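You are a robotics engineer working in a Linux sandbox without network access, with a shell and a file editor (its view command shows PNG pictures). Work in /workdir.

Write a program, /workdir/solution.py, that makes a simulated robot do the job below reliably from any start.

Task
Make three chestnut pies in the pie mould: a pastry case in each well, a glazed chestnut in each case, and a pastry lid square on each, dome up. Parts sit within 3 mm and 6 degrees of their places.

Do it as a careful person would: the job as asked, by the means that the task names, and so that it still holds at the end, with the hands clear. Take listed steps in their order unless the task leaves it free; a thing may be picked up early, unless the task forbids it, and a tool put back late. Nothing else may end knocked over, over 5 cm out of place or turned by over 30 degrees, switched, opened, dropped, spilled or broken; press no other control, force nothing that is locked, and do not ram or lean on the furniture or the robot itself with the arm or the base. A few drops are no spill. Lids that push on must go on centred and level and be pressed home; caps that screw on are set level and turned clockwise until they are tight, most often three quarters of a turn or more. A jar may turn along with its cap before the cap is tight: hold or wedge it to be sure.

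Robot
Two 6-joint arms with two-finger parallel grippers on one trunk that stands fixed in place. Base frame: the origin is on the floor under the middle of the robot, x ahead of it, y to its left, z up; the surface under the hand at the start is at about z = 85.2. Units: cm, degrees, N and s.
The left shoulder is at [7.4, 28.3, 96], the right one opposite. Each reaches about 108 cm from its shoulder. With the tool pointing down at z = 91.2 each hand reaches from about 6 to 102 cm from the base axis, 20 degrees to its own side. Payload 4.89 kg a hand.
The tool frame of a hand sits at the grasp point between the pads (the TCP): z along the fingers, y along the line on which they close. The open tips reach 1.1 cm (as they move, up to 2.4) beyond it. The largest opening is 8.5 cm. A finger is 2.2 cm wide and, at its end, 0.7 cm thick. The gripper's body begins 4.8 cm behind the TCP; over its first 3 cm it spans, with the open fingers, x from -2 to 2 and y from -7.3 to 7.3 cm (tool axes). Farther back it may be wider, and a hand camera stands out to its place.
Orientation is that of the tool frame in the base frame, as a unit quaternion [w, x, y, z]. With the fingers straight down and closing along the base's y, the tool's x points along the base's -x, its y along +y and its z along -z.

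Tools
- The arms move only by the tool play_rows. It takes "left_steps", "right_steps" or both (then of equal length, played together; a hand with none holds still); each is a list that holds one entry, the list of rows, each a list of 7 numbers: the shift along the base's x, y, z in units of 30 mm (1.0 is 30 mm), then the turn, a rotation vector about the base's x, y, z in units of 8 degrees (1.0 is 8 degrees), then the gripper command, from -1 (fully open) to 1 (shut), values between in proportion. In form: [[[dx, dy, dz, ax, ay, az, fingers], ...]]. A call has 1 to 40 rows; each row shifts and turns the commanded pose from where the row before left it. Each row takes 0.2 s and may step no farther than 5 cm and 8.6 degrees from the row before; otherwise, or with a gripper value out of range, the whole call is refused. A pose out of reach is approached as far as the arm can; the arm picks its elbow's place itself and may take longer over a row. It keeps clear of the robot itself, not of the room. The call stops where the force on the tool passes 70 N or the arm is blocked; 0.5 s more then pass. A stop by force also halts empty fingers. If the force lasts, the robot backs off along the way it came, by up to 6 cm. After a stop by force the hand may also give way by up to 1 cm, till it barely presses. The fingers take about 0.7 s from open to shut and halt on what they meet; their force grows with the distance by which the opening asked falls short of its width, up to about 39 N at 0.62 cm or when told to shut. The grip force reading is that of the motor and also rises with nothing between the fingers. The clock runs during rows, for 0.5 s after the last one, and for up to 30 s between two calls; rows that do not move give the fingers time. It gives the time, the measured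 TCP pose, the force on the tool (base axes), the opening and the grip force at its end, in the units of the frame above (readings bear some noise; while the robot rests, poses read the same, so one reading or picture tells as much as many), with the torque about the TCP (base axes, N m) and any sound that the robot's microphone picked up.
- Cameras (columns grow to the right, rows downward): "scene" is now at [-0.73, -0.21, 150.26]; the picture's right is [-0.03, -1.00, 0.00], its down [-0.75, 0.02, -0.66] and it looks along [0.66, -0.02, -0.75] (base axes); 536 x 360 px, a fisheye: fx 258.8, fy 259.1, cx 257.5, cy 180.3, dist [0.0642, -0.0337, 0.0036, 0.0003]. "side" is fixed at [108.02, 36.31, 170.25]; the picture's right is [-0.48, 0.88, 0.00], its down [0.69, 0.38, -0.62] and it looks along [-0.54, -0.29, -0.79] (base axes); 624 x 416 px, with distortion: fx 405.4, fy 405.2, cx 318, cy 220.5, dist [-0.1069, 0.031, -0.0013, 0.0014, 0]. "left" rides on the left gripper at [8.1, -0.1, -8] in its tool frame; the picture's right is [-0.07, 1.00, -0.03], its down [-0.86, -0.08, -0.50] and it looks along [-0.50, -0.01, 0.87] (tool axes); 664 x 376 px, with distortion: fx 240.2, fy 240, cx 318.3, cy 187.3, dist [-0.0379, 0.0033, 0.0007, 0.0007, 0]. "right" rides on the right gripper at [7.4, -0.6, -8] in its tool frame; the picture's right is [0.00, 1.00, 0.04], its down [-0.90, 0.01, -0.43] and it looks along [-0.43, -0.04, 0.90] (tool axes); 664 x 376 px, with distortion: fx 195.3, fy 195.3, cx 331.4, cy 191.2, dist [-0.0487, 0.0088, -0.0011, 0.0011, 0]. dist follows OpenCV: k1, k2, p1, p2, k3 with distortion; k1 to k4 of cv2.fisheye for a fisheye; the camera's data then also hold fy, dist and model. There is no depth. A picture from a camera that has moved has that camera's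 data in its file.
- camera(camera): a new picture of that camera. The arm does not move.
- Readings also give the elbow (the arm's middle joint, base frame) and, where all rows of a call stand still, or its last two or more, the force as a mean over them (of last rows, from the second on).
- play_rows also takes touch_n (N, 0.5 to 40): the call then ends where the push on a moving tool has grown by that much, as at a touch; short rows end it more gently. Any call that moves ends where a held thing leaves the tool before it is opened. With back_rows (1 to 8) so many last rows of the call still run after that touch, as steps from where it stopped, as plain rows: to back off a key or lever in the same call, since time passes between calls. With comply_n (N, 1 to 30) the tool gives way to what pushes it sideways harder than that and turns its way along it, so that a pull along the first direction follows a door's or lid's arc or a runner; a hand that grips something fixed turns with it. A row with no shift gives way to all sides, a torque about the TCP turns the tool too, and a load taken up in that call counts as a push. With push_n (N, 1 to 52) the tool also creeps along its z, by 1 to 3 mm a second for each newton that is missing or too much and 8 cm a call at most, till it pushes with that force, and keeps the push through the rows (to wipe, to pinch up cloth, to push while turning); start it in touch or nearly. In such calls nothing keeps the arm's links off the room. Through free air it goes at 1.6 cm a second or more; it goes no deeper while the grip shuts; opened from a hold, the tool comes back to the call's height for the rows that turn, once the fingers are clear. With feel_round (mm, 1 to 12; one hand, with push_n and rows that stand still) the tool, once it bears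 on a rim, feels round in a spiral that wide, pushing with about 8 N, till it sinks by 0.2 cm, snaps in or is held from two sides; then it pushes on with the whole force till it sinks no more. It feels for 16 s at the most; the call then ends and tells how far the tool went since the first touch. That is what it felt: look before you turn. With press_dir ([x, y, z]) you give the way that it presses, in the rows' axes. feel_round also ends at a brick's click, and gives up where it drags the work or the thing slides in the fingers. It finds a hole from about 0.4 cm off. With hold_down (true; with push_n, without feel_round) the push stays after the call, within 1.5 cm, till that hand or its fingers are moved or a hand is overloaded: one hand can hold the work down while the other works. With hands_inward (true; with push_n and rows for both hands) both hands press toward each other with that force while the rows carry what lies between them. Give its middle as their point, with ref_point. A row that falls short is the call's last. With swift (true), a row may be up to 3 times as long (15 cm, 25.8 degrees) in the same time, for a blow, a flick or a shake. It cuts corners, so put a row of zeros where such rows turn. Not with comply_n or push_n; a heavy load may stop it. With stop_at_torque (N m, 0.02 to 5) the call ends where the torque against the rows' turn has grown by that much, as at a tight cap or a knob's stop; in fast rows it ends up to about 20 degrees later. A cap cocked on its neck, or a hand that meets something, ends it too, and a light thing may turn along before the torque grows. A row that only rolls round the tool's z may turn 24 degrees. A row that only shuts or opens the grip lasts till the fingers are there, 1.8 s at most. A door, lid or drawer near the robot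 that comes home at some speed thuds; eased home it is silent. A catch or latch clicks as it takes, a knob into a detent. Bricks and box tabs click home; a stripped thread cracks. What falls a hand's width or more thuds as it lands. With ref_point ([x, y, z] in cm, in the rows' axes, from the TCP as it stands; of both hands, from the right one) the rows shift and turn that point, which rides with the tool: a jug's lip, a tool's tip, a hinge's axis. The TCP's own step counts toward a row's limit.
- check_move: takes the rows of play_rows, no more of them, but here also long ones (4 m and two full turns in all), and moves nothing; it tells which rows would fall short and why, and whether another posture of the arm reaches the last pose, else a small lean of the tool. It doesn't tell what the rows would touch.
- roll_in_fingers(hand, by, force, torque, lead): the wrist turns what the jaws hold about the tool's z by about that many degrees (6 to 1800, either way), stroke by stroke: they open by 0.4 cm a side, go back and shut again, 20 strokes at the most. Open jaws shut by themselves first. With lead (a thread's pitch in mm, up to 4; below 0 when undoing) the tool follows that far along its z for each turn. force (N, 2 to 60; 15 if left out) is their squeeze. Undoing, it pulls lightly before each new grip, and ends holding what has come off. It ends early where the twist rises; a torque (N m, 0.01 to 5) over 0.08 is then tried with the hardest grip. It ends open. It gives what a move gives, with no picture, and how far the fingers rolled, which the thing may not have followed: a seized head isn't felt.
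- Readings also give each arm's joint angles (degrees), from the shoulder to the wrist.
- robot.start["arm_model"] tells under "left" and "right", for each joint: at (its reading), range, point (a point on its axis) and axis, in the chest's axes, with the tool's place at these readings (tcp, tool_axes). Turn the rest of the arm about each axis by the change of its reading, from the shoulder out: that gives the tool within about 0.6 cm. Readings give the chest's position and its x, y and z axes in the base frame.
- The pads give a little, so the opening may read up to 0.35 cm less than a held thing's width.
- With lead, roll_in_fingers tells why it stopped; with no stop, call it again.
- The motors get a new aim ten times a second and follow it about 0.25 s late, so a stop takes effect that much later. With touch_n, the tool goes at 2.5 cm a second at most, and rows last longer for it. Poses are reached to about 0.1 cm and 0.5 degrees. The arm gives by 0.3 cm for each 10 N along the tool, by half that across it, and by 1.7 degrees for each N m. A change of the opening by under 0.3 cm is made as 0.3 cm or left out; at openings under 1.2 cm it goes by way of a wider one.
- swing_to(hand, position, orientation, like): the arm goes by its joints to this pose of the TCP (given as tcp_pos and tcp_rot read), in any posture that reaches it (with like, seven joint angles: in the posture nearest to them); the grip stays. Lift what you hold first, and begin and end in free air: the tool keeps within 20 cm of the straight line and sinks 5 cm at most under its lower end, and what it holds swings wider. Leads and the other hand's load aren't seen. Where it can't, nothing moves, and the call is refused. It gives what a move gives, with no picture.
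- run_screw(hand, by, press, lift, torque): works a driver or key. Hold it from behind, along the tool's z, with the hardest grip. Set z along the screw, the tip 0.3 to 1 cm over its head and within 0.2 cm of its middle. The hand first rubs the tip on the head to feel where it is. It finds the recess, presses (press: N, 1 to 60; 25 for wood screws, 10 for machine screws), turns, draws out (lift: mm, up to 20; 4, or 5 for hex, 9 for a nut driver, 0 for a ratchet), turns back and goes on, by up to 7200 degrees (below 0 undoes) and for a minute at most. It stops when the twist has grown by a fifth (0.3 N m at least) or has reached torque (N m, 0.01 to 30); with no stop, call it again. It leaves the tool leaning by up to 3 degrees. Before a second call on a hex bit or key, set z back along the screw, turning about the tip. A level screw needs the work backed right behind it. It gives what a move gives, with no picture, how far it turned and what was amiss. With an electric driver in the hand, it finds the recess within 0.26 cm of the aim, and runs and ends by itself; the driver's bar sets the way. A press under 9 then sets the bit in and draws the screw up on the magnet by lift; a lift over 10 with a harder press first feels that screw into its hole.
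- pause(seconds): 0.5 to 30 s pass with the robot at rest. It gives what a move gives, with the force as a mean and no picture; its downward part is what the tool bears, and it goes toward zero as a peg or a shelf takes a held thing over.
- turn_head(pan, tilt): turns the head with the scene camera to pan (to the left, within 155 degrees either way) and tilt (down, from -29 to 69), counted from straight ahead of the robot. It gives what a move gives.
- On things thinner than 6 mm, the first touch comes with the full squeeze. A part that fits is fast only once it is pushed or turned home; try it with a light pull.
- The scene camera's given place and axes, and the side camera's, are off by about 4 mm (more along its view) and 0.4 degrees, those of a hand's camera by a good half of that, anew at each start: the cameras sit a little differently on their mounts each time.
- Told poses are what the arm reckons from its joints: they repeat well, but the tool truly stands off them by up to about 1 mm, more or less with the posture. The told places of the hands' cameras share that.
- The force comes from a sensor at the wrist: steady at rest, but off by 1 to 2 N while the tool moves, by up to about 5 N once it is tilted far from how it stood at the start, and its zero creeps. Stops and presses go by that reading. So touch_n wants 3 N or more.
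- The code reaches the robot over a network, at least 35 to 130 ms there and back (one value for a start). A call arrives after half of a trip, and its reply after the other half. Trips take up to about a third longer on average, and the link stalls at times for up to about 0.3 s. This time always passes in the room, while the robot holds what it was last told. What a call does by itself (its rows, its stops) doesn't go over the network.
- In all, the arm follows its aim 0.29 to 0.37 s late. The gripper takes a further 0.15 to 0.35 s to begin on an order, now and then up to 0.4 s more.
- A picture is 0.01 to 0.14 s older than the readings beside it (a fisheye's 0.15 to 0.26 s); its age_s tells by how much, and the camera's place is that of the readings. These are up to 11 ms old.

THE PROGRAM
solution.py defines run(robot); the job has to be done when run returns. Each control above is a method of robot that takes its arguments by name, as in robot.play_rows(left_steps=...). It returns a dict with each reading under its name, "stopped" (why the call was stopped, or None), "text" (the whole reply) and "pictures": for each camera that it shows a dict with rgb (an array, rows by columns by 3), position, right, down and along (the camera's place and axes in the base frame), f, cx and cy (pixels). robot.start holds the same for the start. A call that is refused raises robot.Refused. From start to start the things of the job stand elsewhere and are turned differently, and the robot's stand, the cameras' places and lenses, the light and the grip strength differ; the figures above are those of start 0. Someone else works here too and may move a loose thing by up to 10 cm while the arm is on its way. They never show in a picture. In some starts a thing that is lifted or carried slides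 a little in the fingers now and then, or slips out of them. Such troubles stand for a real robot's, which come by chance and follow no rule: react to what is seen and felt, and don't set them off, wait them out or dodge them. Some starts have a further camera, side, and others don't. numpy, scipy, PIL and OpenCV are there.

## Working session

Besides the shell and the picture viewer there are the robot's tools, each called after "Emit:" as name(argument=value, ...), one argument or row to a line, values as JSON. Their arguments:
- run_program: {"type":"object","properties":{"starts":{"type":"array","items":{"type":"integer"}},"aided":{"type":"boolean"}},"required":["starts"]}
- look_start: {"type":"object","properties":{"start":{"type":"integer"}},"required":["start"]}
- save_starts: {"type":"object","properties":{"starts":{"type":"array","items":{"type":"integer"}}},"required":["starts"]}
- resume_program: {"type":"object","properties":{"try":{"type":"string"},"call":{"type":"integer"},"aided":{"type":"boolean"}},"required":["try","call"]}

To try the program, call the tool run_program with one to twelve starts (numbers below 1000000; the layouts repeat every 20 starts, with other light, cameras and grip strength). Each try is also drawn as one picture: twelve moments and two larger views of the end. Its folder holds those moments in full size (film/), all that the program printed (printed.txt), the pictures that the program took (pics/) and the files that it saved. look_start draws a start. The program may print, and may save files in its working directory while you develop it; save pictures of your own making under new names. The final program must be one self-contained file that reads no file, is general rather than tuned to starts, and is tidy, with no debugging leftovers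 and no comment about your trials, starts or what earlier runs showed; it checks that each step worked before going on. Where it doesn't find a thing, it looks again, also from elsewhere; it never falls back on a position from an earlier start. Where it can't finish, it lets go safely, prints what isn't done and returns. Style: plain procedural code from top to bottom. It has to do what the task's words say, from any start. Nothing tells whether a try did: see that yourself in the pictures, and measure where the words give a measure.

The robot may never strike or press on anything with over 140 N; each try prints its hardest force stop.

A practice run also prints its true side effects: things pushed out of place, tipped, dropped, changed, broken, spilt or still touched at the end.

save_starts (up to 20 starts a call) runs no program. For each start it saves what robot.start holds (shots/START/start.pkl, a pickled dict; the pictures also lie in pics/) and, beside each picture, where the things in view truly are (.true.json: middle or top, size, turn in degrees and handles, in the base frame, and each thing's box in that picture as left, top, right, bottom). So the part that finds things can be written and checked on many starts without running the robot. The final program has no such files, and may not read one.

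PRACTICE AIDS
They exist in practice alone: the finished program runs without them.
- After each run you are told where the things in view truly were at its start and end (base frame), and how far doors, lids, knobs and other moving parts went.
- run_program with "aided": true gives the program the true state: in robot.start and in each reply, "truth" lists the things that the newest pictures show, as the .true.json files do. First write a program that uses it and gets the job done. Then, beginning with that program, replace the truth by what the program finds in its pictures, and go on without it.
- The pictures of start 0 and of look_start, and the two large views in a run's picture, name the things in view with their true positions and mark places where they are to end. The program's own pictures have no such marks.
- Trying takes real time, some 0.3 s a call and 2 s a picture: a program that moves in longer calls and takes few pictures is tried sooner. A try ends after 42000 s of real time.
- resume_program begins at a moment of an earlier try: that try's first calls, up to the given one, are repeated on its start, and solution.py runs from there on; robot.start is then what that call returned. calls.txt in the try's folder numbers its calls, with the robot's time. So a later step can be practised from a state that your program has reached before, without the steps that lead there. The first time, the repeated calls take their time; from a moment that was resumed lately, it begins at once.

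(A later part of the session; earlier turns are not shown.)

View /workdir/v/a0.png

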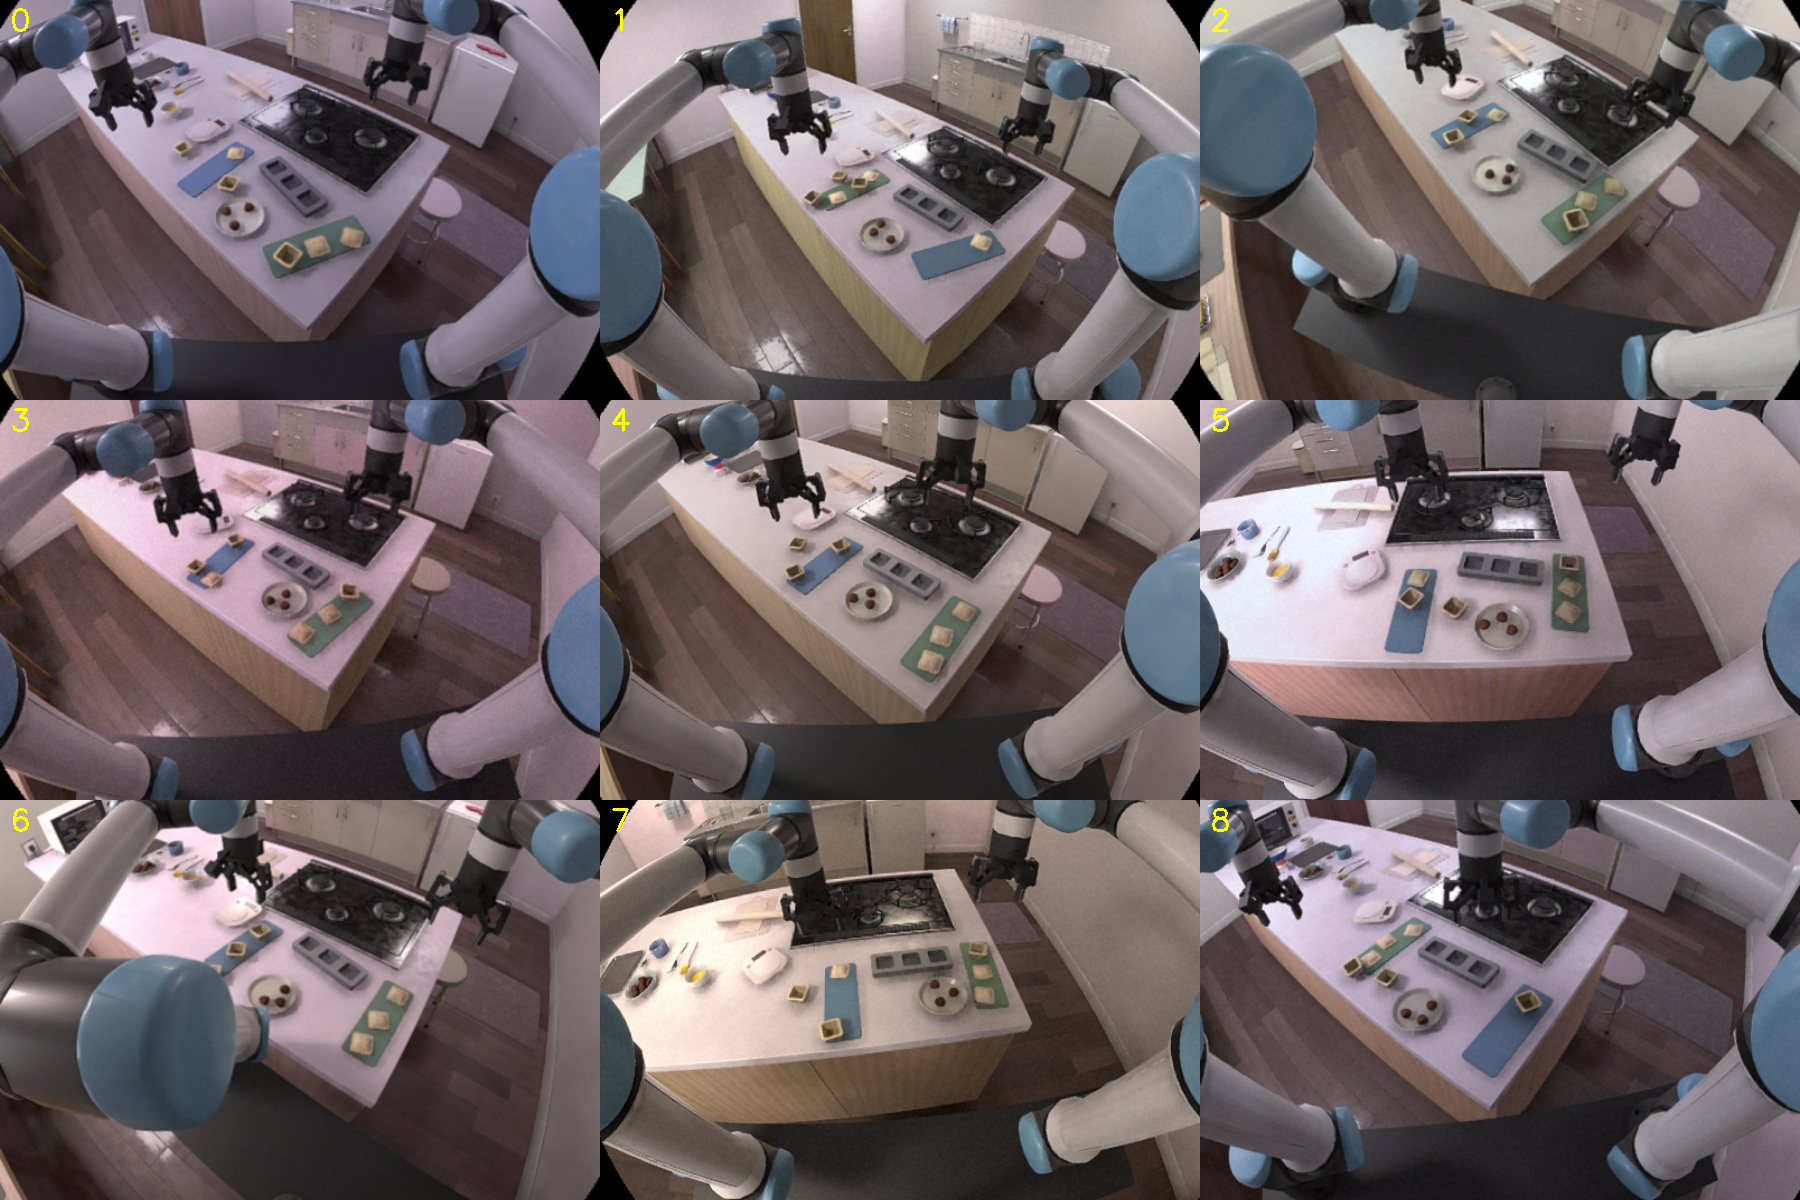

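View /workdir/v/l0.png

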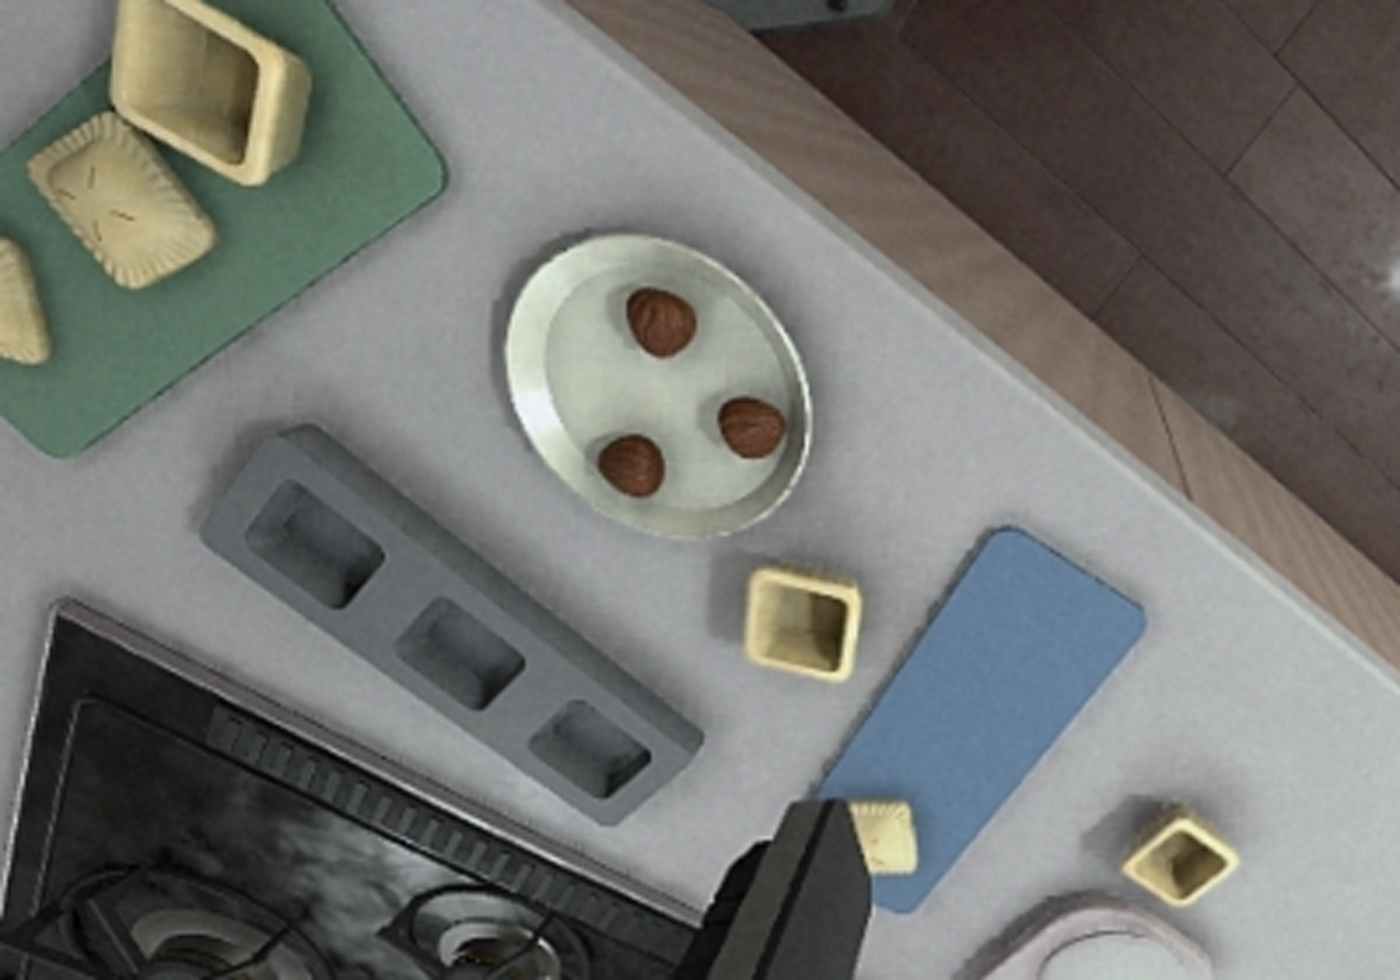

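Emit:
look_start(
  start=8,
)

```text
clock: 0.0
left_tcp_pos: [54.89, 40.47, 114.45]
left_tcp_rot: [0.0, 0.001, 1.0, 0.0]
left_ft_force: [0.0, 0.0, 0.0]
left_wrist_torque: [0.0, 0.0, 0.0]
left_finger_gap: 8.51
left_finger_force: 0.1
left_joint angles: [-14.1, -2.9, 0.0, 92.6, 89.7, 90.0, -14.2]
left_elbow: [4.09, 40.8, 138.4]
right_tcp_pos: [47.13, -5.5, 112.27]
right_tcp_rot: [0.001, 0.0, 1.0, 0.0]
right_ft_force: [0.0, 0.0, 0.0]
right_wrist_torque: [0.0, 0.0, 0.0]
right_finger_gap: 8.51
right_finger_force: 0.1
right_joint angles: [27.5, 5.6, 0.0, 87.1, 92.8, 90.0, 27.5]
right_elbow: [9.3, -39.52, 138.28]
chest position: [0.02, -0.02, 95.98]
chest axes: [[1.0, -0.0005, 0.0], [0.0005, 1.0, 0.0], [0.0, 0.0, 1.0]]
head pan, tilt: [-8.1, 53.4]
pictures: runs/002_start8/pics/000_scene.png, runs/002_start8/pics/000_right.png, runs/002_start8/pics/000_left.png, runs/002_start8/pics/000_side.png
```

```bash
cd /workdir; python3 -c "
import json,glob
seen=set()
for f in sorted(glob.glob('shots/*/pics/*.true.json')):
    d=json.load(open(f))
    for k in d:
        if k not in seen: seen.add(k); print(k)
    for t in d['things']:
        key=(t['name'],tuple(sorted(t)))
        if key not in seen: seen.add(key); print(f,t)
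"
python3 -c "
import cv2, numpy as np
ims=[]
for i in range(9,20):
    im=cv2.imread(f'shots/{i}/pics/000_scene.png'); im=cv2.resize(im,(480,320)); cv2.putText(im,str(i),(10,30),0,1,(0,255,255),2); ims.append(im)
ims.append(ims[0]*0)
cv2.imwrite(f'v/a1.png',np.vstack([np.hstack(ims[r*4:r*4+4]) for r in range(3)]))
"
```

```text
time_s
things
shots/0/pics/000_left.true.json {'name': 'pie mould', 'centre': [61.5, -2.7, 86.3], 'size': [25.0, 8.6, 2.2], 'yaw': 35.0, 'tilt': 0, 'foot_top_z': [85.2, 87.4], 'box': [57, 119, 201, 236]}
shots/0/pics/000_left.true.json {'name': 'pastry case', 'centre': [79.7, 35.4, 86.7], 'size': [5.6, 5.6, 2.9], 'yaw': -47.0, 'tilt': 0, 'foot_top_z': [85.2, 88.1], 'box': [320, 229, 354, 259]}
shots/0/pics/000_left.true.json {'name': 'glazed chestnut', 'centre': [52.4, 9.7, 86.8], 'size': [3.0, 2.9, 2.1], 'yaw': 168.0, 'tilt': 0, 'foot_top_z': [85.7, 87.8], 'box': [170, 124, 190, 142]}
shots/0/pics/000_left.true.json {'name': 'pastry lid', 'centre': [77.1, 16.1, 86.7], 'size': [5.6, 5.6, 1.8], 'yaw': 85.0, 'tilt': 0, 'foot_top_z': [85.8, 87.6], 'box': [242, 228, 263, 249]}
shots/0/pics/000_left.true.json {'name': 'shallow chestnut dish', 'centre': [49.4, 12.3, 86.0], 'size': [14.0, 13.6, 1.7], 'yaw': 28.0, 'tilt': 0, 'foot_top_z': [85.2, 86.9], 'box': [143, 66, 232, 154]}
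shots/0/pics/000_left.true.json {'name': 'blue board', 'centre': [71.0, 22.1, 85.5], 'size': [10.0, 28.0, 0.6], 'yaw': 50.0, 'tilt': 0, 'foot_top_z': [85.2, 85.8], 'box': [232, 150, 327, 261]}
shots/0/pics/000_left.true.json {'name': 'green board', 'centre': [40.1, -8.9, 85.5], 'size': [10.0, 28.0, 0.6], 'yaw': 21.0, 'tilt': 0, 'foot_top_z': [85.2, 85.8], 'box': [-33, -18, 131, 132]}
shots/0/pics/000_left.true.json {'name': 'large pan support', 'centre': [84.3, -33.9, 87.9], 'size': [17.9, 19.6, 3.9], 'yaw': 18.0, 'tilt': 0, 'foot_top_z': [85.9, 89.8], 'box': [-3, 245, 98, 313]}
shots/0/pics/000_left.true.json {'name': 'small pan support', 'centre': [84.8, -11.9, 87.9], 'size': [12.3, 12.3, 3.9], 'yaw': 75.0, 'tilt': 0, 'foot_top_z': [85.9, 89.9], 'box': [107, 251, 169, 299]}
shots/11/pics/000_left.true.json {'name': 'kitchen scale', 'centre': [59.7, 47.6, 85.2], 'size': [13.9, 15.9, 2.3], 'yaw': 120.0, 'tilt': 0, 'foot_top_z': [84.1, 86.3], 'box': [407, 103, 513, 211]}
shots/11/pics/000_left.true.json {'name': 'scale power button', 'centre': [65.8, 45.3, 85.8], 'handles': [[65.8, 45.3, 86.0]], 'moves': 'slides', 'axis': [0.0, 0.0, -1.0], 'now': -0.0, 'shut_open': [0.0, 0.2], 'box': [436, 194, 447, 204]}
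shots/11/pics/000_left.true.json {'name': 'scale tare button', 'centre': [60.3, 53.3, 85.8], 'handles': [[60.3, 53.3, 86.0]], 'moves': 'slides', 'axis': [0.0, 0.0, -1.0], 'now': -0.0, 'shut_open': [0.0, 0.2], 'box': [493, 162, 504, 171]}
shots/11/pics/000_scene.true.json {'name': 'scale power button', 'centre': [65.8, 45.3, 85.8], 'handles': [[65.8, 45.3, 86.0]], 'moves': 'slides', 'axis': [0.0, 0.0, -1.0], 'now': -0.0, 'shut_open': [0.0, 0.2]}
shots/11/pics/000_scene.true.json {'name': 'scale tare button', 'centre': [60.3, 53.3, 85.8], 'handles': [[60.3, 53.3, 86.0]], 'moves': 'slides', 'axis': [0.0, 0.0, -1.0], 'now': -0.0, 'shut_open': [0.0, 0.2]}
shots/13/pics/000_left.true.json {'name': 'pastry case', 'centre': [36.0, -12.7, 87.6], 'size': [5.6, 5.6, 2.9], 'yaw': 42.0, 'tilt': 0, 'foot_top_z': [86.1, 89.0]}
shots/13/pics/000_left.true.json {'name': 'pastry lid', 'centre': [42.9, -17.3, 87.0], 'size': [5.6, 5.6, 1.8], 'yaw': 134.0, 'tilt': 0, 'foot_top_z': [86.1, 87.9]}
shots/13/pics/000_left.true.json {'name': 'green board', 'centre': [41.8, -19.2, 85.8], 'size': [10.0, 28.0, 0.6], 'yaw': 45.0, 'tilt': 0, 'foot_top_z': [85.5, 86.1]}
shots/19/pics/000_left.true.json {'name': 'glazed chestnut', 'centre': [74.2, -11.1, 86.5], 'size': [3.0, 2.9, 2.1], 'yaw': -116.0, 'tilt': 0, 'foot_top_z': [85.5, 87.6]}
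shots/8/pics/000_left.true.json {'name': 'blue board', 'centre': [37.3, -10.8, 85.3], 'size': [10.0, 28.0, 0.6], 'yaw': 46.0, 'tilt': 0, 'foot_top_z': [85.0, 85.6]}
```

View /workdir/v/a1.png

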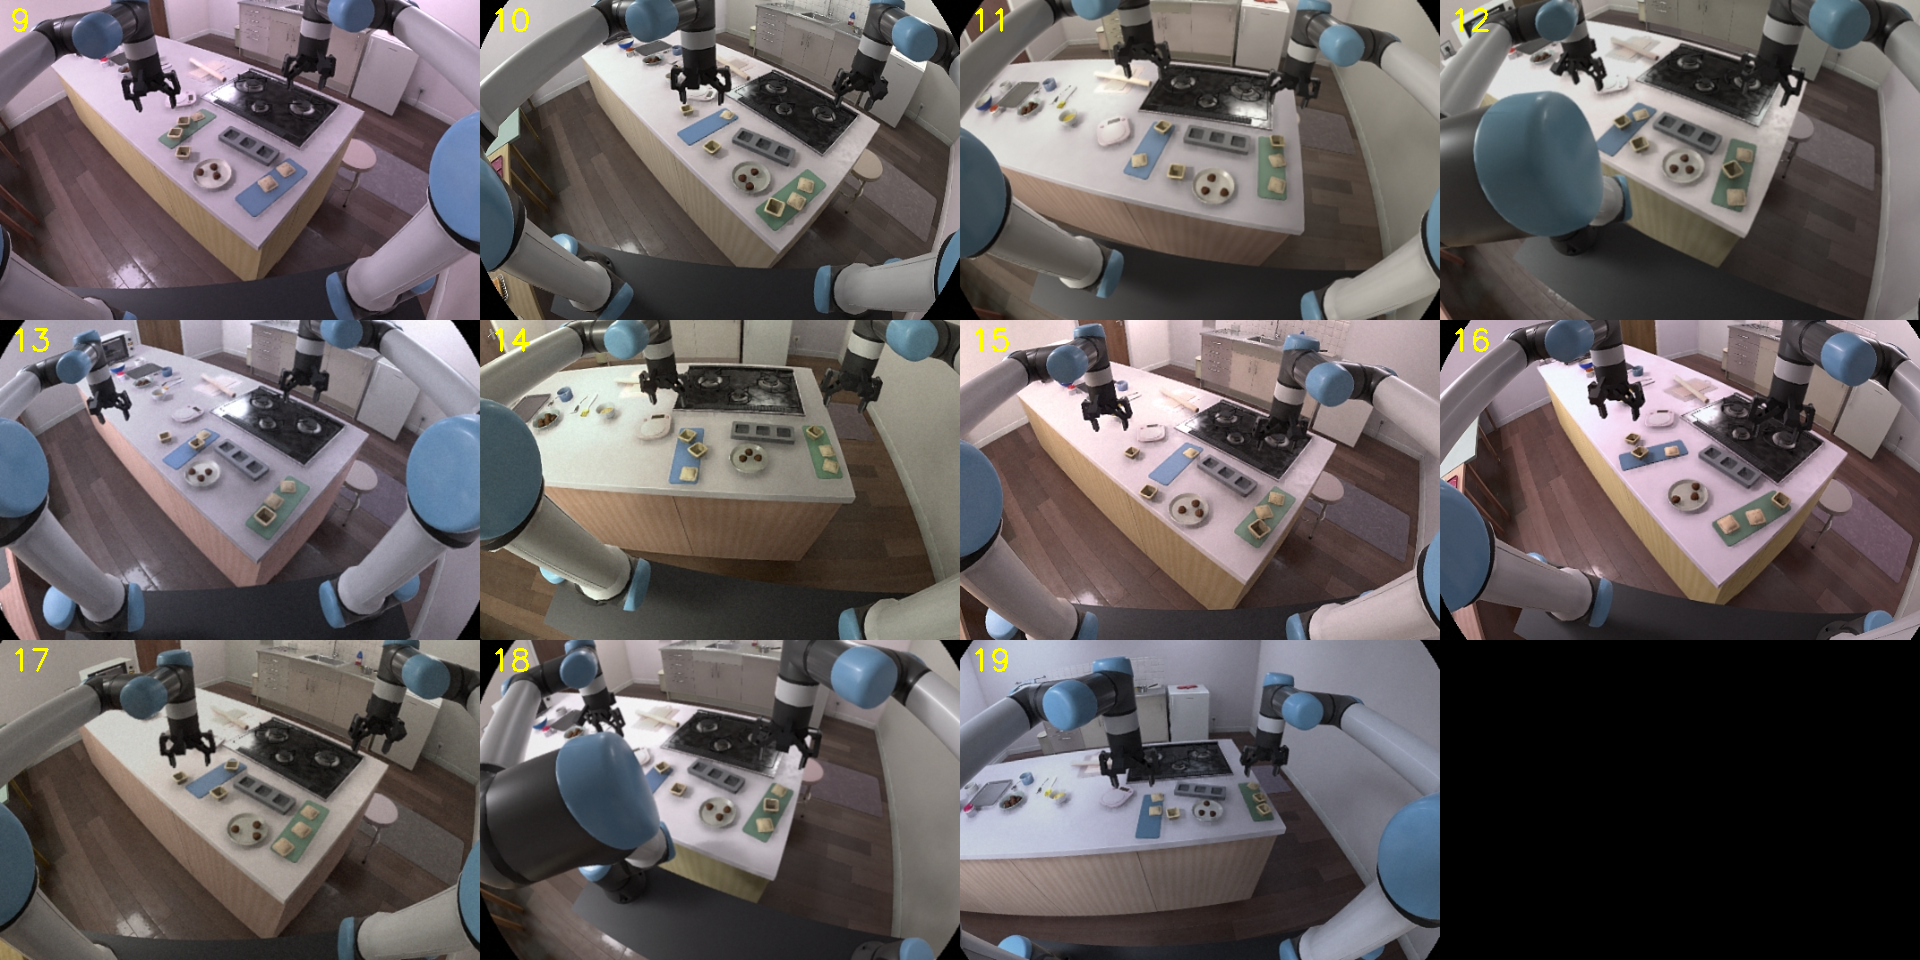

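View /workdir/runs/002_start8/pics/000_right.png

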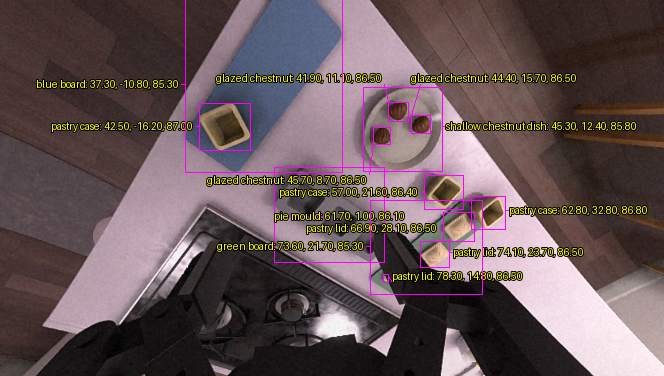

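```bash
cd /workdir; ls; ls runs runs/*
```

```text
pics
runs
shots
start0
v
runs:
002_start8

runs/002_start8:
pics
```

```bash
cd /workdir; mkdir -p dev; cat > dev/base.py <<'E'
import numpy as np, pickle, time, os, sys
from scipy.spatial.transform import Rotation as Rot
class S: pass
st=S()
def note(r):
    st.r=r
    if r.get('truth'):
        st.truth=r['truth']
    return r
def pose(h):
    q=st.r[h+'_tcp_rot']
    return np.array(st.r[h+'_tcp_pos'],float), Rot.from_quat([q[1],q[2],q[3],q[0]])
def down(yaw,pitch=0,roll=0):
    return Rot.from_euler('z',yaw,degrees=True)*Rot.from_euler('y',pitch,degrees=True)*Rot.from_euler('x',roll,degrees=True)*Rot.from_quat([0,1,0,0])
def cmd(g): return float(np.clip(1-2*g/8.5,-1,1))
def tip(g): return 1.1+np.sqrt(5.75**2-(g/2-.55)**2)-4.4
def move(h,p=None,R=None,gap=None,step=4.,hold=0,**kw):
    p0,R0=pose(h)
    p=p0 if p is None else np.array(p,float); R=R0 if R is None else R
    if gap is not None: st.gap[h]=gap
    rv=(R*R0.inv()).as_rotvec(degrees=True)
    n=int(max(1,np.ceil(np.linalg.norm(p-p0)/step),np.ceil(np.linalg.norm(rv)/8)))
    row=[*map(float,(p-p0)/n/3),*map(float,rv/n/8),cmd(st.gap[h])]
    rows=[row]*n+[[0]*6+[cmd(st.gap[h])]]*hold
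    while rows:
        note(st.robot.play_rows(**{h+'_steps':[rows[:40]]},**kw)); rows=rows[40:]
    return st.r
def show(h,tag=''):
    r=st.r
    print(tag,'t',r['clock'],'p',r[h+'_tcp_pos'],'F',r[h+'_ft_force'],'gap',r[h+'_finger_gap'],'gf',r[h+'_finger_force'],r['stopped'])
def snap(h,tag):
    r=note(st.robot.camera(camera=h))
    st.shots.append(dict(tag=tag,hand=h,pic=r['pictures'][h],truth=r.get('truth'),pos=r.get(h+'_tcp_pos'),rot=r.get(h+'_tcp_rot'),gap=r.get(h+'_finger_gap')))
    return r
def begin(robot):
    st.robot=robot; st.gap={'left':8.5,'right':8.5}; st.shots=[]; note(robot.start)
def things(name):
    T=st.truth
    if isinstance(T,dict): T=T['things']
    return [t for t in T if t['name']==name]
def finish():
    pickle.dump(st.shots,open('shots.pkl','wb'))
E
cat > dev/e1.py <<'E'
def run(robot):
    begin(robot)
    print(os.getcwd(), os.path.exists('/workdir/dev/base.py'), type(st.truth), str(st.truth)[:300])
    h='left'
    cases=things('pastry case'); lids=things('pastry lid'); nuts=things('glazed chestnut'); mould=things('pie mould')[0]
    table=mould['foot_top_z'][0]
    move('right',[45,-45,119])
    print(st.r['text']); print(st.r.keys(), list(st.r['pictures']))
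    c=min(cases,key=lambda t:np.hypot(t['centre'][0]-61,t['centre'][1]-16))
    l=min(lids,key=lambda t:np.hypot(t['centre'][0]-77,t['centre'][1]-16))
    n=nuts[0]
    for nm,t in (('case',c),('lid',l),('nut',n),('mould',mould)):
        x,y,_=t['centre']; top=t['foot_top_z'][1]
        yaw=(t['yaw']+45)%90-45
        d=lambda a,yaw:np.array([np.cos(np.radians(yaw)),np.sin(np.radians(yaw)),0])*a
        move(h,np.array([x,y,top+12]),down(yaw))
        move(h,np.array([x,y,top+3])+d(8,yaw),down(yaw)); snap(h,nm+'_above')
        move(h,np.array([x,y,top+2]),down(yaw)); snap(h,nm+'_tcp')
        move(h,np.array([x,y,top+5])-d(8,yaw),down(yaw)); snap(h,nm+'_far')
        move(h,np.array([x,y,top+12]),down(yaw))
        show(h,nm)
    print(st.r['text'])
    for g in (8.5,5.6,3,0.0):
        move(h,[66,38,table+5],down(0),gap=g,hold=4); show(h,'above')
        move(h,[66,38,table],step=.15,touch_n=3); show(h,'touch gap %s'%g); print('   tip',st.r[h+'_tcp_pos'][2]-table,tip(g))
        note(robot.pause(seconds=.5)); show(h)
        move(h,[66,38,table+5])
    finish()
E
cat dev/base.py dev/e1.py > solution.py
```

```text
(no output)
```

Emit:
run_program(
  starts=[0],
  aided=true,
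)

```text
start 0: the program crashed; ended at 6 s after 4 calls; force stops 0; side effects: none; picture: runs/003_start0/film.png
truly, at the start (base frame, cm): pie mould middle [61.5, -2.7, 86.3], turned 35.0 degrees; pastry case middle [79.7, 35.4, 86.7], turned -47.0 degrees; glazed chestnut middle [52.4, 9.7, 86.8], turned 168.0 degrees; pastry lid middle [77.1, 16.1, 86.7], turned 85.0 degrees; pastry case middle [61.2, 16.4, 86.7], turned 159.0 degrees; glazed chestnut middle [51.1, 16.3, 86.8], turned 10.0 degrees; pastry lid middle [39.0, -8.6, 86.7], turned 106.0 degrees; pastry case middle [35.5, -0.9, 87.3], turned 52.0 degrees; glazed chestnut middle [46.2, 13.3, 86.8], turned -117.0 degrees; pastry lid middle [41.4, -18.1, 86.7], turned 159.0 degrees; shallow chestnut dish middle [49.4, 12.3, 86.0], turned 28.0 degrees; blue board middle [71.0, 22.1, 85.5], turned 50.0 degrees; green board middle [40.1, -8.9, 85.5], turned 21.0 degrees; large pan support middle [84.3, -33.9, 87.9], turned 18.0 degrees; small pan support middle [84.8, -11.9, 87.9], turned 75.0 degrees
truly, at the end (base frame, cm): pie mould middle [61.5, -2.7, 86.3], turned 35.0 degrees; pastry case middle [79.7, 35.4, 86.7], turned -47.0 degrees; glazed chestnut middle [52.4, 9.7, 86.8], turned 168.0 degrees; pastry lid middle [77.1, 16.1, 86.7], turned 85.0 degrees; pastry case middle [61.2, 16.4, 86.7], turned 159.0 degrees; glazed chestnut middle [51.1, 16.3, 86.8], turned 10.0 degrees; pastry lid middle [39.0, -8.6, 86.7], turned 106.0 degrees; pastry case middle [35.5, -0.9, 87.3], turned 52.0 degrees; glazed chestnut middle [46.2, 13.3, 86.8], turned -117.0 degrees; pastry lid middle [41.4, -18.1, 86.7], turned 159.0 degrees; blue board middle [71.0, 22.1, 85.5], turned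 50.0 degrees; shallow chestnut dish middle [49.4, 12.3, 86.0], turned 28.0 degrees; scale power button middle [91.8, 22.1, 87.0], slid to -0.0 (shut 0.0, open 0.2); kitchen scale middle [92.7, 28.7, 86.3], turned 43.0 degrees; small pan support middle [84.8, -11.9, 87.9], turned 75.0 degrees; scale tare button middle [98.4, 29.3, 87.0], slid to -0.0 (shut 0.0, open 0.2)
truly, parts that move: scale power button slides from 0 (shut) to 2 (open) mm: -0 at the start, -0 to -0 on the way, -0 at the end; scale tare button slides from 0 (shut) to 2 (open) mm: -0 at the start, -0 to -0 on the way, -0 at the end
/workdir/runs/003_start0 True <class 'list'> [{'name': 'pie mould', 'centre': [61.5, -2.7, 86.3], 'size': [25.0, 8.6, 2.2], 'yaw': 35.0, 'tilt': 0, 'foot_top_z': [85.2, 87.4]}, {'name': 'pastry case', 'centre': [79.7, 35.4, 86.7], 'size': [5.6, 5.6, 2.9], 'yaw': -47.0, 'tilt': 0, 'foot_top_z': [85.2, 88.1]}, {'name': 'glazed chestnut', 'centre
clock: 1.9
left_tcp_pos: [50.59, 33.11, 118.47]
left_tcp_rot: [0.001, 0.001, 1.0, 0.001]
left_ft_force: [0.2, 0.3, 0.6]
left_wrist_torque: [-0.03, 0.04, -0.01]
left_finger_gap: 8.51
left_finger_force: 0.0
left_joint angles: [-5.8, -7.5, 0.0, 90.9, 83.6, 90.1, -5.9]
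left_elbow: [0.61, 40.71, 138.11]
right_tcp_pos: [44.98, -44.97, 119.01]
right_tcp_rot: [0.002, -0.001, 1.0, 0.002]
right_ft_force: [0.4, 0.2, -0.9]
right_wrist_torque: [-0.04, 0.09, 0.01]
right_finger_gap: 8.51
right_finger_force: 0.0
right_joint angles: [-24.5, -16.4, 0.0, 97.0, 80.6, 89.8, -24.6]
right_elbow: [-4.61, -36.4, 136.81]
right joints allow a turn about the tool's z of: [200.0, -150.0]
chest position: [0.02, -0.01, 96.01]
chest axes: [[1.0, -0.0001, 0.0], [0.0001, 1.0, 0.0], [0.0, 0.0, 1.0]]
head pan, tilt: [-1.6, 48.9]
dict_keys(['stopped', 'text', 'clock', 'left_tcp_pos', 'left_tcp_rot', 'left_ft_force', 'left_wrist_torque', 'left_finger_gap', 'left_finger_force', 'left_joint angles', 'left_elbow', 'right_tcp_pos', 'right_tcp_rot', 'right_ft_force', 'right_wrist_torque', 'right_finger_gap', 'right_finger_force', 'right_joint angles', 'right_elbow', "right joints allow a turn about the tool's z of", 'chest position', 'chest axes', 'head pan, tilt', 'truth', 'pictures']) []
Traceback (most recent call last):
  File "solution.py", line 60, in run
    move(h,np.array([x,y,top+2]),down(yaw)); snap(h,nm+'_tcp')
    ~~~~^^^^^^^^^^^^^^^^^^^^^^^^^^^^^^^^^^^
  File "solution.py", line 18, in move
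    p0,R0=pose(h)
          ~~~~^^^
  File "solution.py", line 11, in pose
    q=st.r[h+'_tcp_rot']
      ~~~~^^^^^^^^^^^^^^
KeyError: 'left_tcp_rot'
```

```bash
cd /workdir; python3 - <<'E'
s=open('dev/base.py').read()
s=s.replace("    st.r=r\n","    st.r={**getattr(st,'r',{}),**r}\n").replace("pos=r.get(h+'_tcp_pos'),rot=r.get(h+'_tcp_rot'),gap=r.get(h+'_finger_gap')","pos=st.r.get(h+'_tcp_pos'),rot=st.r.get(h+'_tcp_rot'),gap=st.r.get(h+'_finger_gap')")
open('dev/base.py','w').write(s)
s=open('dev/e1.py').read()
s=s.replace("    print(st.r['text']); print(st.r.keys(), list(st.r['pictures']))\n","").replace("    print(os.getcwd(), os.path.exists('/workdir/dev/base.py'), type(st.truth), str(st.truth)[:300])\n","").replace("    print(st.r['text'])\n","    r=snap(h,'x'); print(r['text'],r.keys())\n")
open('dev/e1.py','w').write(s)
E
cat dev/base.py dev/e1.py > solution.py
```

```text
(no output)
```

Emit:
run_program(
  starts=[0],
  aided=true,
)

```text
start 0: the program ran to its end; ended at 70 s after 50 calls; force stops 0; side effects: none; picture: runs/004_start0/film.png
truly, at the start (base frame, cm): pie mould middle [61.5, -2.7, 86.3], turned 35.0 degrees; pastry case middle [79.7, 35.4, 86.7], turned -47.0 degrees; glazed chestnut middle [52.4, 9.7, 86.8], turned 168.0 degrees; pastry lid middle [77.1, 16.1, 86.7], turned 85.0 degrees; pastry case middle [61.2, 16.4, 86.7], turned 159.0 degrees; glazed chestnut middle [51.1, 16.3, 86.8], turned 10.0 degrees; pastry lid middle [39.0, -8.6, 86.7], turned 106.0 degrees; pastry case middle [35.5, -0.9, 87.3], turned 52.0 degrees; glazed chestnut middle [46.2, 13.3, 86.8], turned -117.0 degrees; pastry lid middle [41.4, -18.1, 86.7], turned 159.0 degrees; shallow chestnut dish middle [49.4, 12.3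, 86.0], turned 28.0 degrees; blue board middle [71.0, 22.1, 85.5], turned 50.0 degrees; green board middle [40.1, -8.9, 85.5], turned 21.0 degrees; large pan support middle [84.3, -33.9, 87.9], turned 18.0 degrees; small pan support middle [84.8, -11.9, 87.9], turned 75.0 degrees
truly, at the end (base frame, cm): pie mould middle [61.5, -2.7, 86.3], turned 35.0 degrees; pastry case middle [79.7, 35.4, 86.7], turned -47.0 degrees; glazed chestnut middle [52.4, 9.7, 86.8], turned 168.0 degrees; pastry lid middle [77.1, 16.1, 86.7], turned 85.0 degrees; pastry case middle [61.2, 16.4, 86.7], turned 159.0 degrees; glazed chestnut middle [51.1, 16.3, 86.8], turned 10.0 degrees; pastry lid middle [39.0, -8.6, 86.7], turned 106.0 degrees; pastry case middle [35.5, -0.9, 87.3], turned 52.0 degrees; glazed chestnut middle [46.2, 13.3, 86.8], turned -117.0 degrees; pastry lid middle [41.4, -18.1, 86.7], turned 159.0 degrees; blue board middle [71.0, 22.1, 85.5], turned 50.0 degrees; kitchen scale middle [92.7, 28.7, 86.3], turned 43.0 degrees; scale power button middle [91.8, 22.1, 87.0], slid to -0.0 (shut 0.0, open 0.2); shallow chestnut dish middle [49.4, 12.3, 86.0], turned 28.0 degrees; scale tare button middle [98.4, 29.3, 87.0], slid to -0.0 (shut 0.0, open 0.2); egg wash bowl middle [106.7, 47.5, 87.5], turned 21.0 degrees
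truly, parts that move: scale power button slides from 0 (shut) to 2 (open) mm: -0 at the start, -0 to -0 on the way, -0 at the end; scale tare button slides from 0 (shut) to 2 (open) mm: -0 at the start, -0 to -0 on the way, -0 at the end
case t 9.9 p [61.14, 16.45, 100.08] F [-0.6, 0.2, 0.4] gap 8.51 gf 0.1 None
lid t 17.3 p [77.11, 16.05, 99.58] F [-0.3, -0.2, 0.1] gap 8.51 gf 0.1 None
nut t 25.2 p [52.4, 9.7, 99.8] F [0.0, 0.3, 0.2] gap 8.51 gf 0.2 None
mould t 33.0 p [61.54, -2.72, 99.42] F [-0.4, -0.2, 0.0] gap 8.51 gf 0.0 None
taken dict_keys(['stopped', 'text', 'taken', 'truth', 'pictures'])
above t 36.9 p [65.99, 37.99, 90.22] F [-0.7, -0.1, 0.4] gap 8.51 gf 0.0 None
touch gap 8.5 t 42.3 p [66.06, 38.01, 86.92] F [0.4, 0.4, 0.9] gap 8.51 gf 0.1 stopped in row 24 (left hand): the force on the tool changed by as much as was asked; the commanded pose now lies on the row's line, as far along as the tool got
   tip 1.7199999999999989 1.101420225336362
 t 43.4 p [66.06, 38.01, 86.93] F [0.3, 0.4, 1.0] gap 8.51 gf 0.0 None
above t 46.1 p [65.97, 38.07, 90.23] F [-0.1, 0.4, 0.0] gap 5.62 gf 0.1 None
touch gap 5.6 t 51.1 p [66.01, 38.04, 87.25] F [0.1, 0.4, 1.1] gap 5.62 gf 0.0 stopped in row 22 (left hand): the force on the tool changed by as much as was asked; the commanded pose now lies on the row's line, as far along as the tool got
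   tip 2.049999999999997 1.9915026221291807
 t 52.2 p [66.01, 38.04, 87.25] F [-0.2, 0.5, 0.8] gap 5.62 gf 0.2 None
above t 54.9 p [66.01, 38.03, 90.23] F [0.2, 0.5, 0.1] gap 3.04 gf 0.1 None
touch gap 3 t 59.4 p [66.03, 37.99, 87.65] F [-0.5, 0.2, 1.5] gap 3.04 gf 0.5 stopped in row 20 (left hand): the force on the tool changed by as much as was asked; the commanded pose now lies on the row's line, as far along as the tool got
   tip 2.450000000000003 2.370978751503129
 t 60.5 p [66.03, 38.0, 87.65] F [-0.5, 0.4, 0.8] gap 3.04 gf 0.0 None
above t 63.2 p [66.05, 38.01, 90.21] F [-0.1, -0.2, -0.1] gap 0.0 gf 28.3 None
touch gap 0.0 t 67.6 p [66.05, 38.03, 87.67] F [-0.1, 0.3, 1.5] gap 0.0 gf 27.9 stopped in row 19 (left hand): the force on the tool changed by as much as was asked; the commanded pose now lies on the row's line, as far along as the tool got
   tip 2.469999999999999 2.4236352085016737
 t 68.7 p [66.05, 38.03, 87.67] F [0.3, 0.3, 0.5] gap 0.0 gf 28.1 None
```

```bash
cd /workdir; ls runs/004_start0 runs/004_start0/pics | head -50; cat runs/004_start0/calls.txt | head -8; python3 -c "
import pickle,cv2,numpy as np
S=pickle.load(open('runs/004_start0/shots.pkl','rb'))
ims=[s['pic']['rgb'][:,:,::-1] for s in S[:12]]
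cv2.imwrite('v/e1.png',np.vstack([np.hstack(ims[r*3:r*3+3]) for r in range(4)]))
print({k:v for k,v in S[0]['pic'].items() if k!='rgb'})
"
```

```text
runs/004_start0:
calls.txt
film
film.png
pics
printed.txt
shots.pkl
solution.py

runs/004_start0/pics:
000_left.json
000_left.png
000_right.json
000_right.png
000_scene.json
000_scene.png
000_side.json
000_side.png
005_left.json
005_left.png
007_left.json
007_left.png
009_left.json
009_left.png
014_left.json
014_left.png
016_left.json
016_left.png
018_left.json
018_left.png
023_left.json
023_left.png
026_left.json
026_left.png
028_left.json
028_left.png
033_left.json
033_left.png
035_left.json
035_left.png
037_left.json
037_left.png
039_left.json
039_left.png
1 1.9 s play_rows
2 4.1 s play_rows
3 5.7 s play_rows
4 5.7 s camera
5 7.0 s play_rows
6 7.1 s camera
7 8.5 s play_rows
8 8.5 s camera
{'position': array([61.09, 16.29, 99.06]), 'right': array([0.4274, 0.9036, 0.0306]), 'down': array([ 0.7789, -0.3852,  0.495 ]), 'along': array([ 0.459 , -0.1877, -0.8684]), 'f': 240.2, 'cx': 318.3, 'cy': 187.3, 'fy': 240.0, 'dist': array([-0.0379,  0.0033,  0.0007,  0.0007,  0.    ]), 'model': 'radial', 'age_s': 0.041}
```

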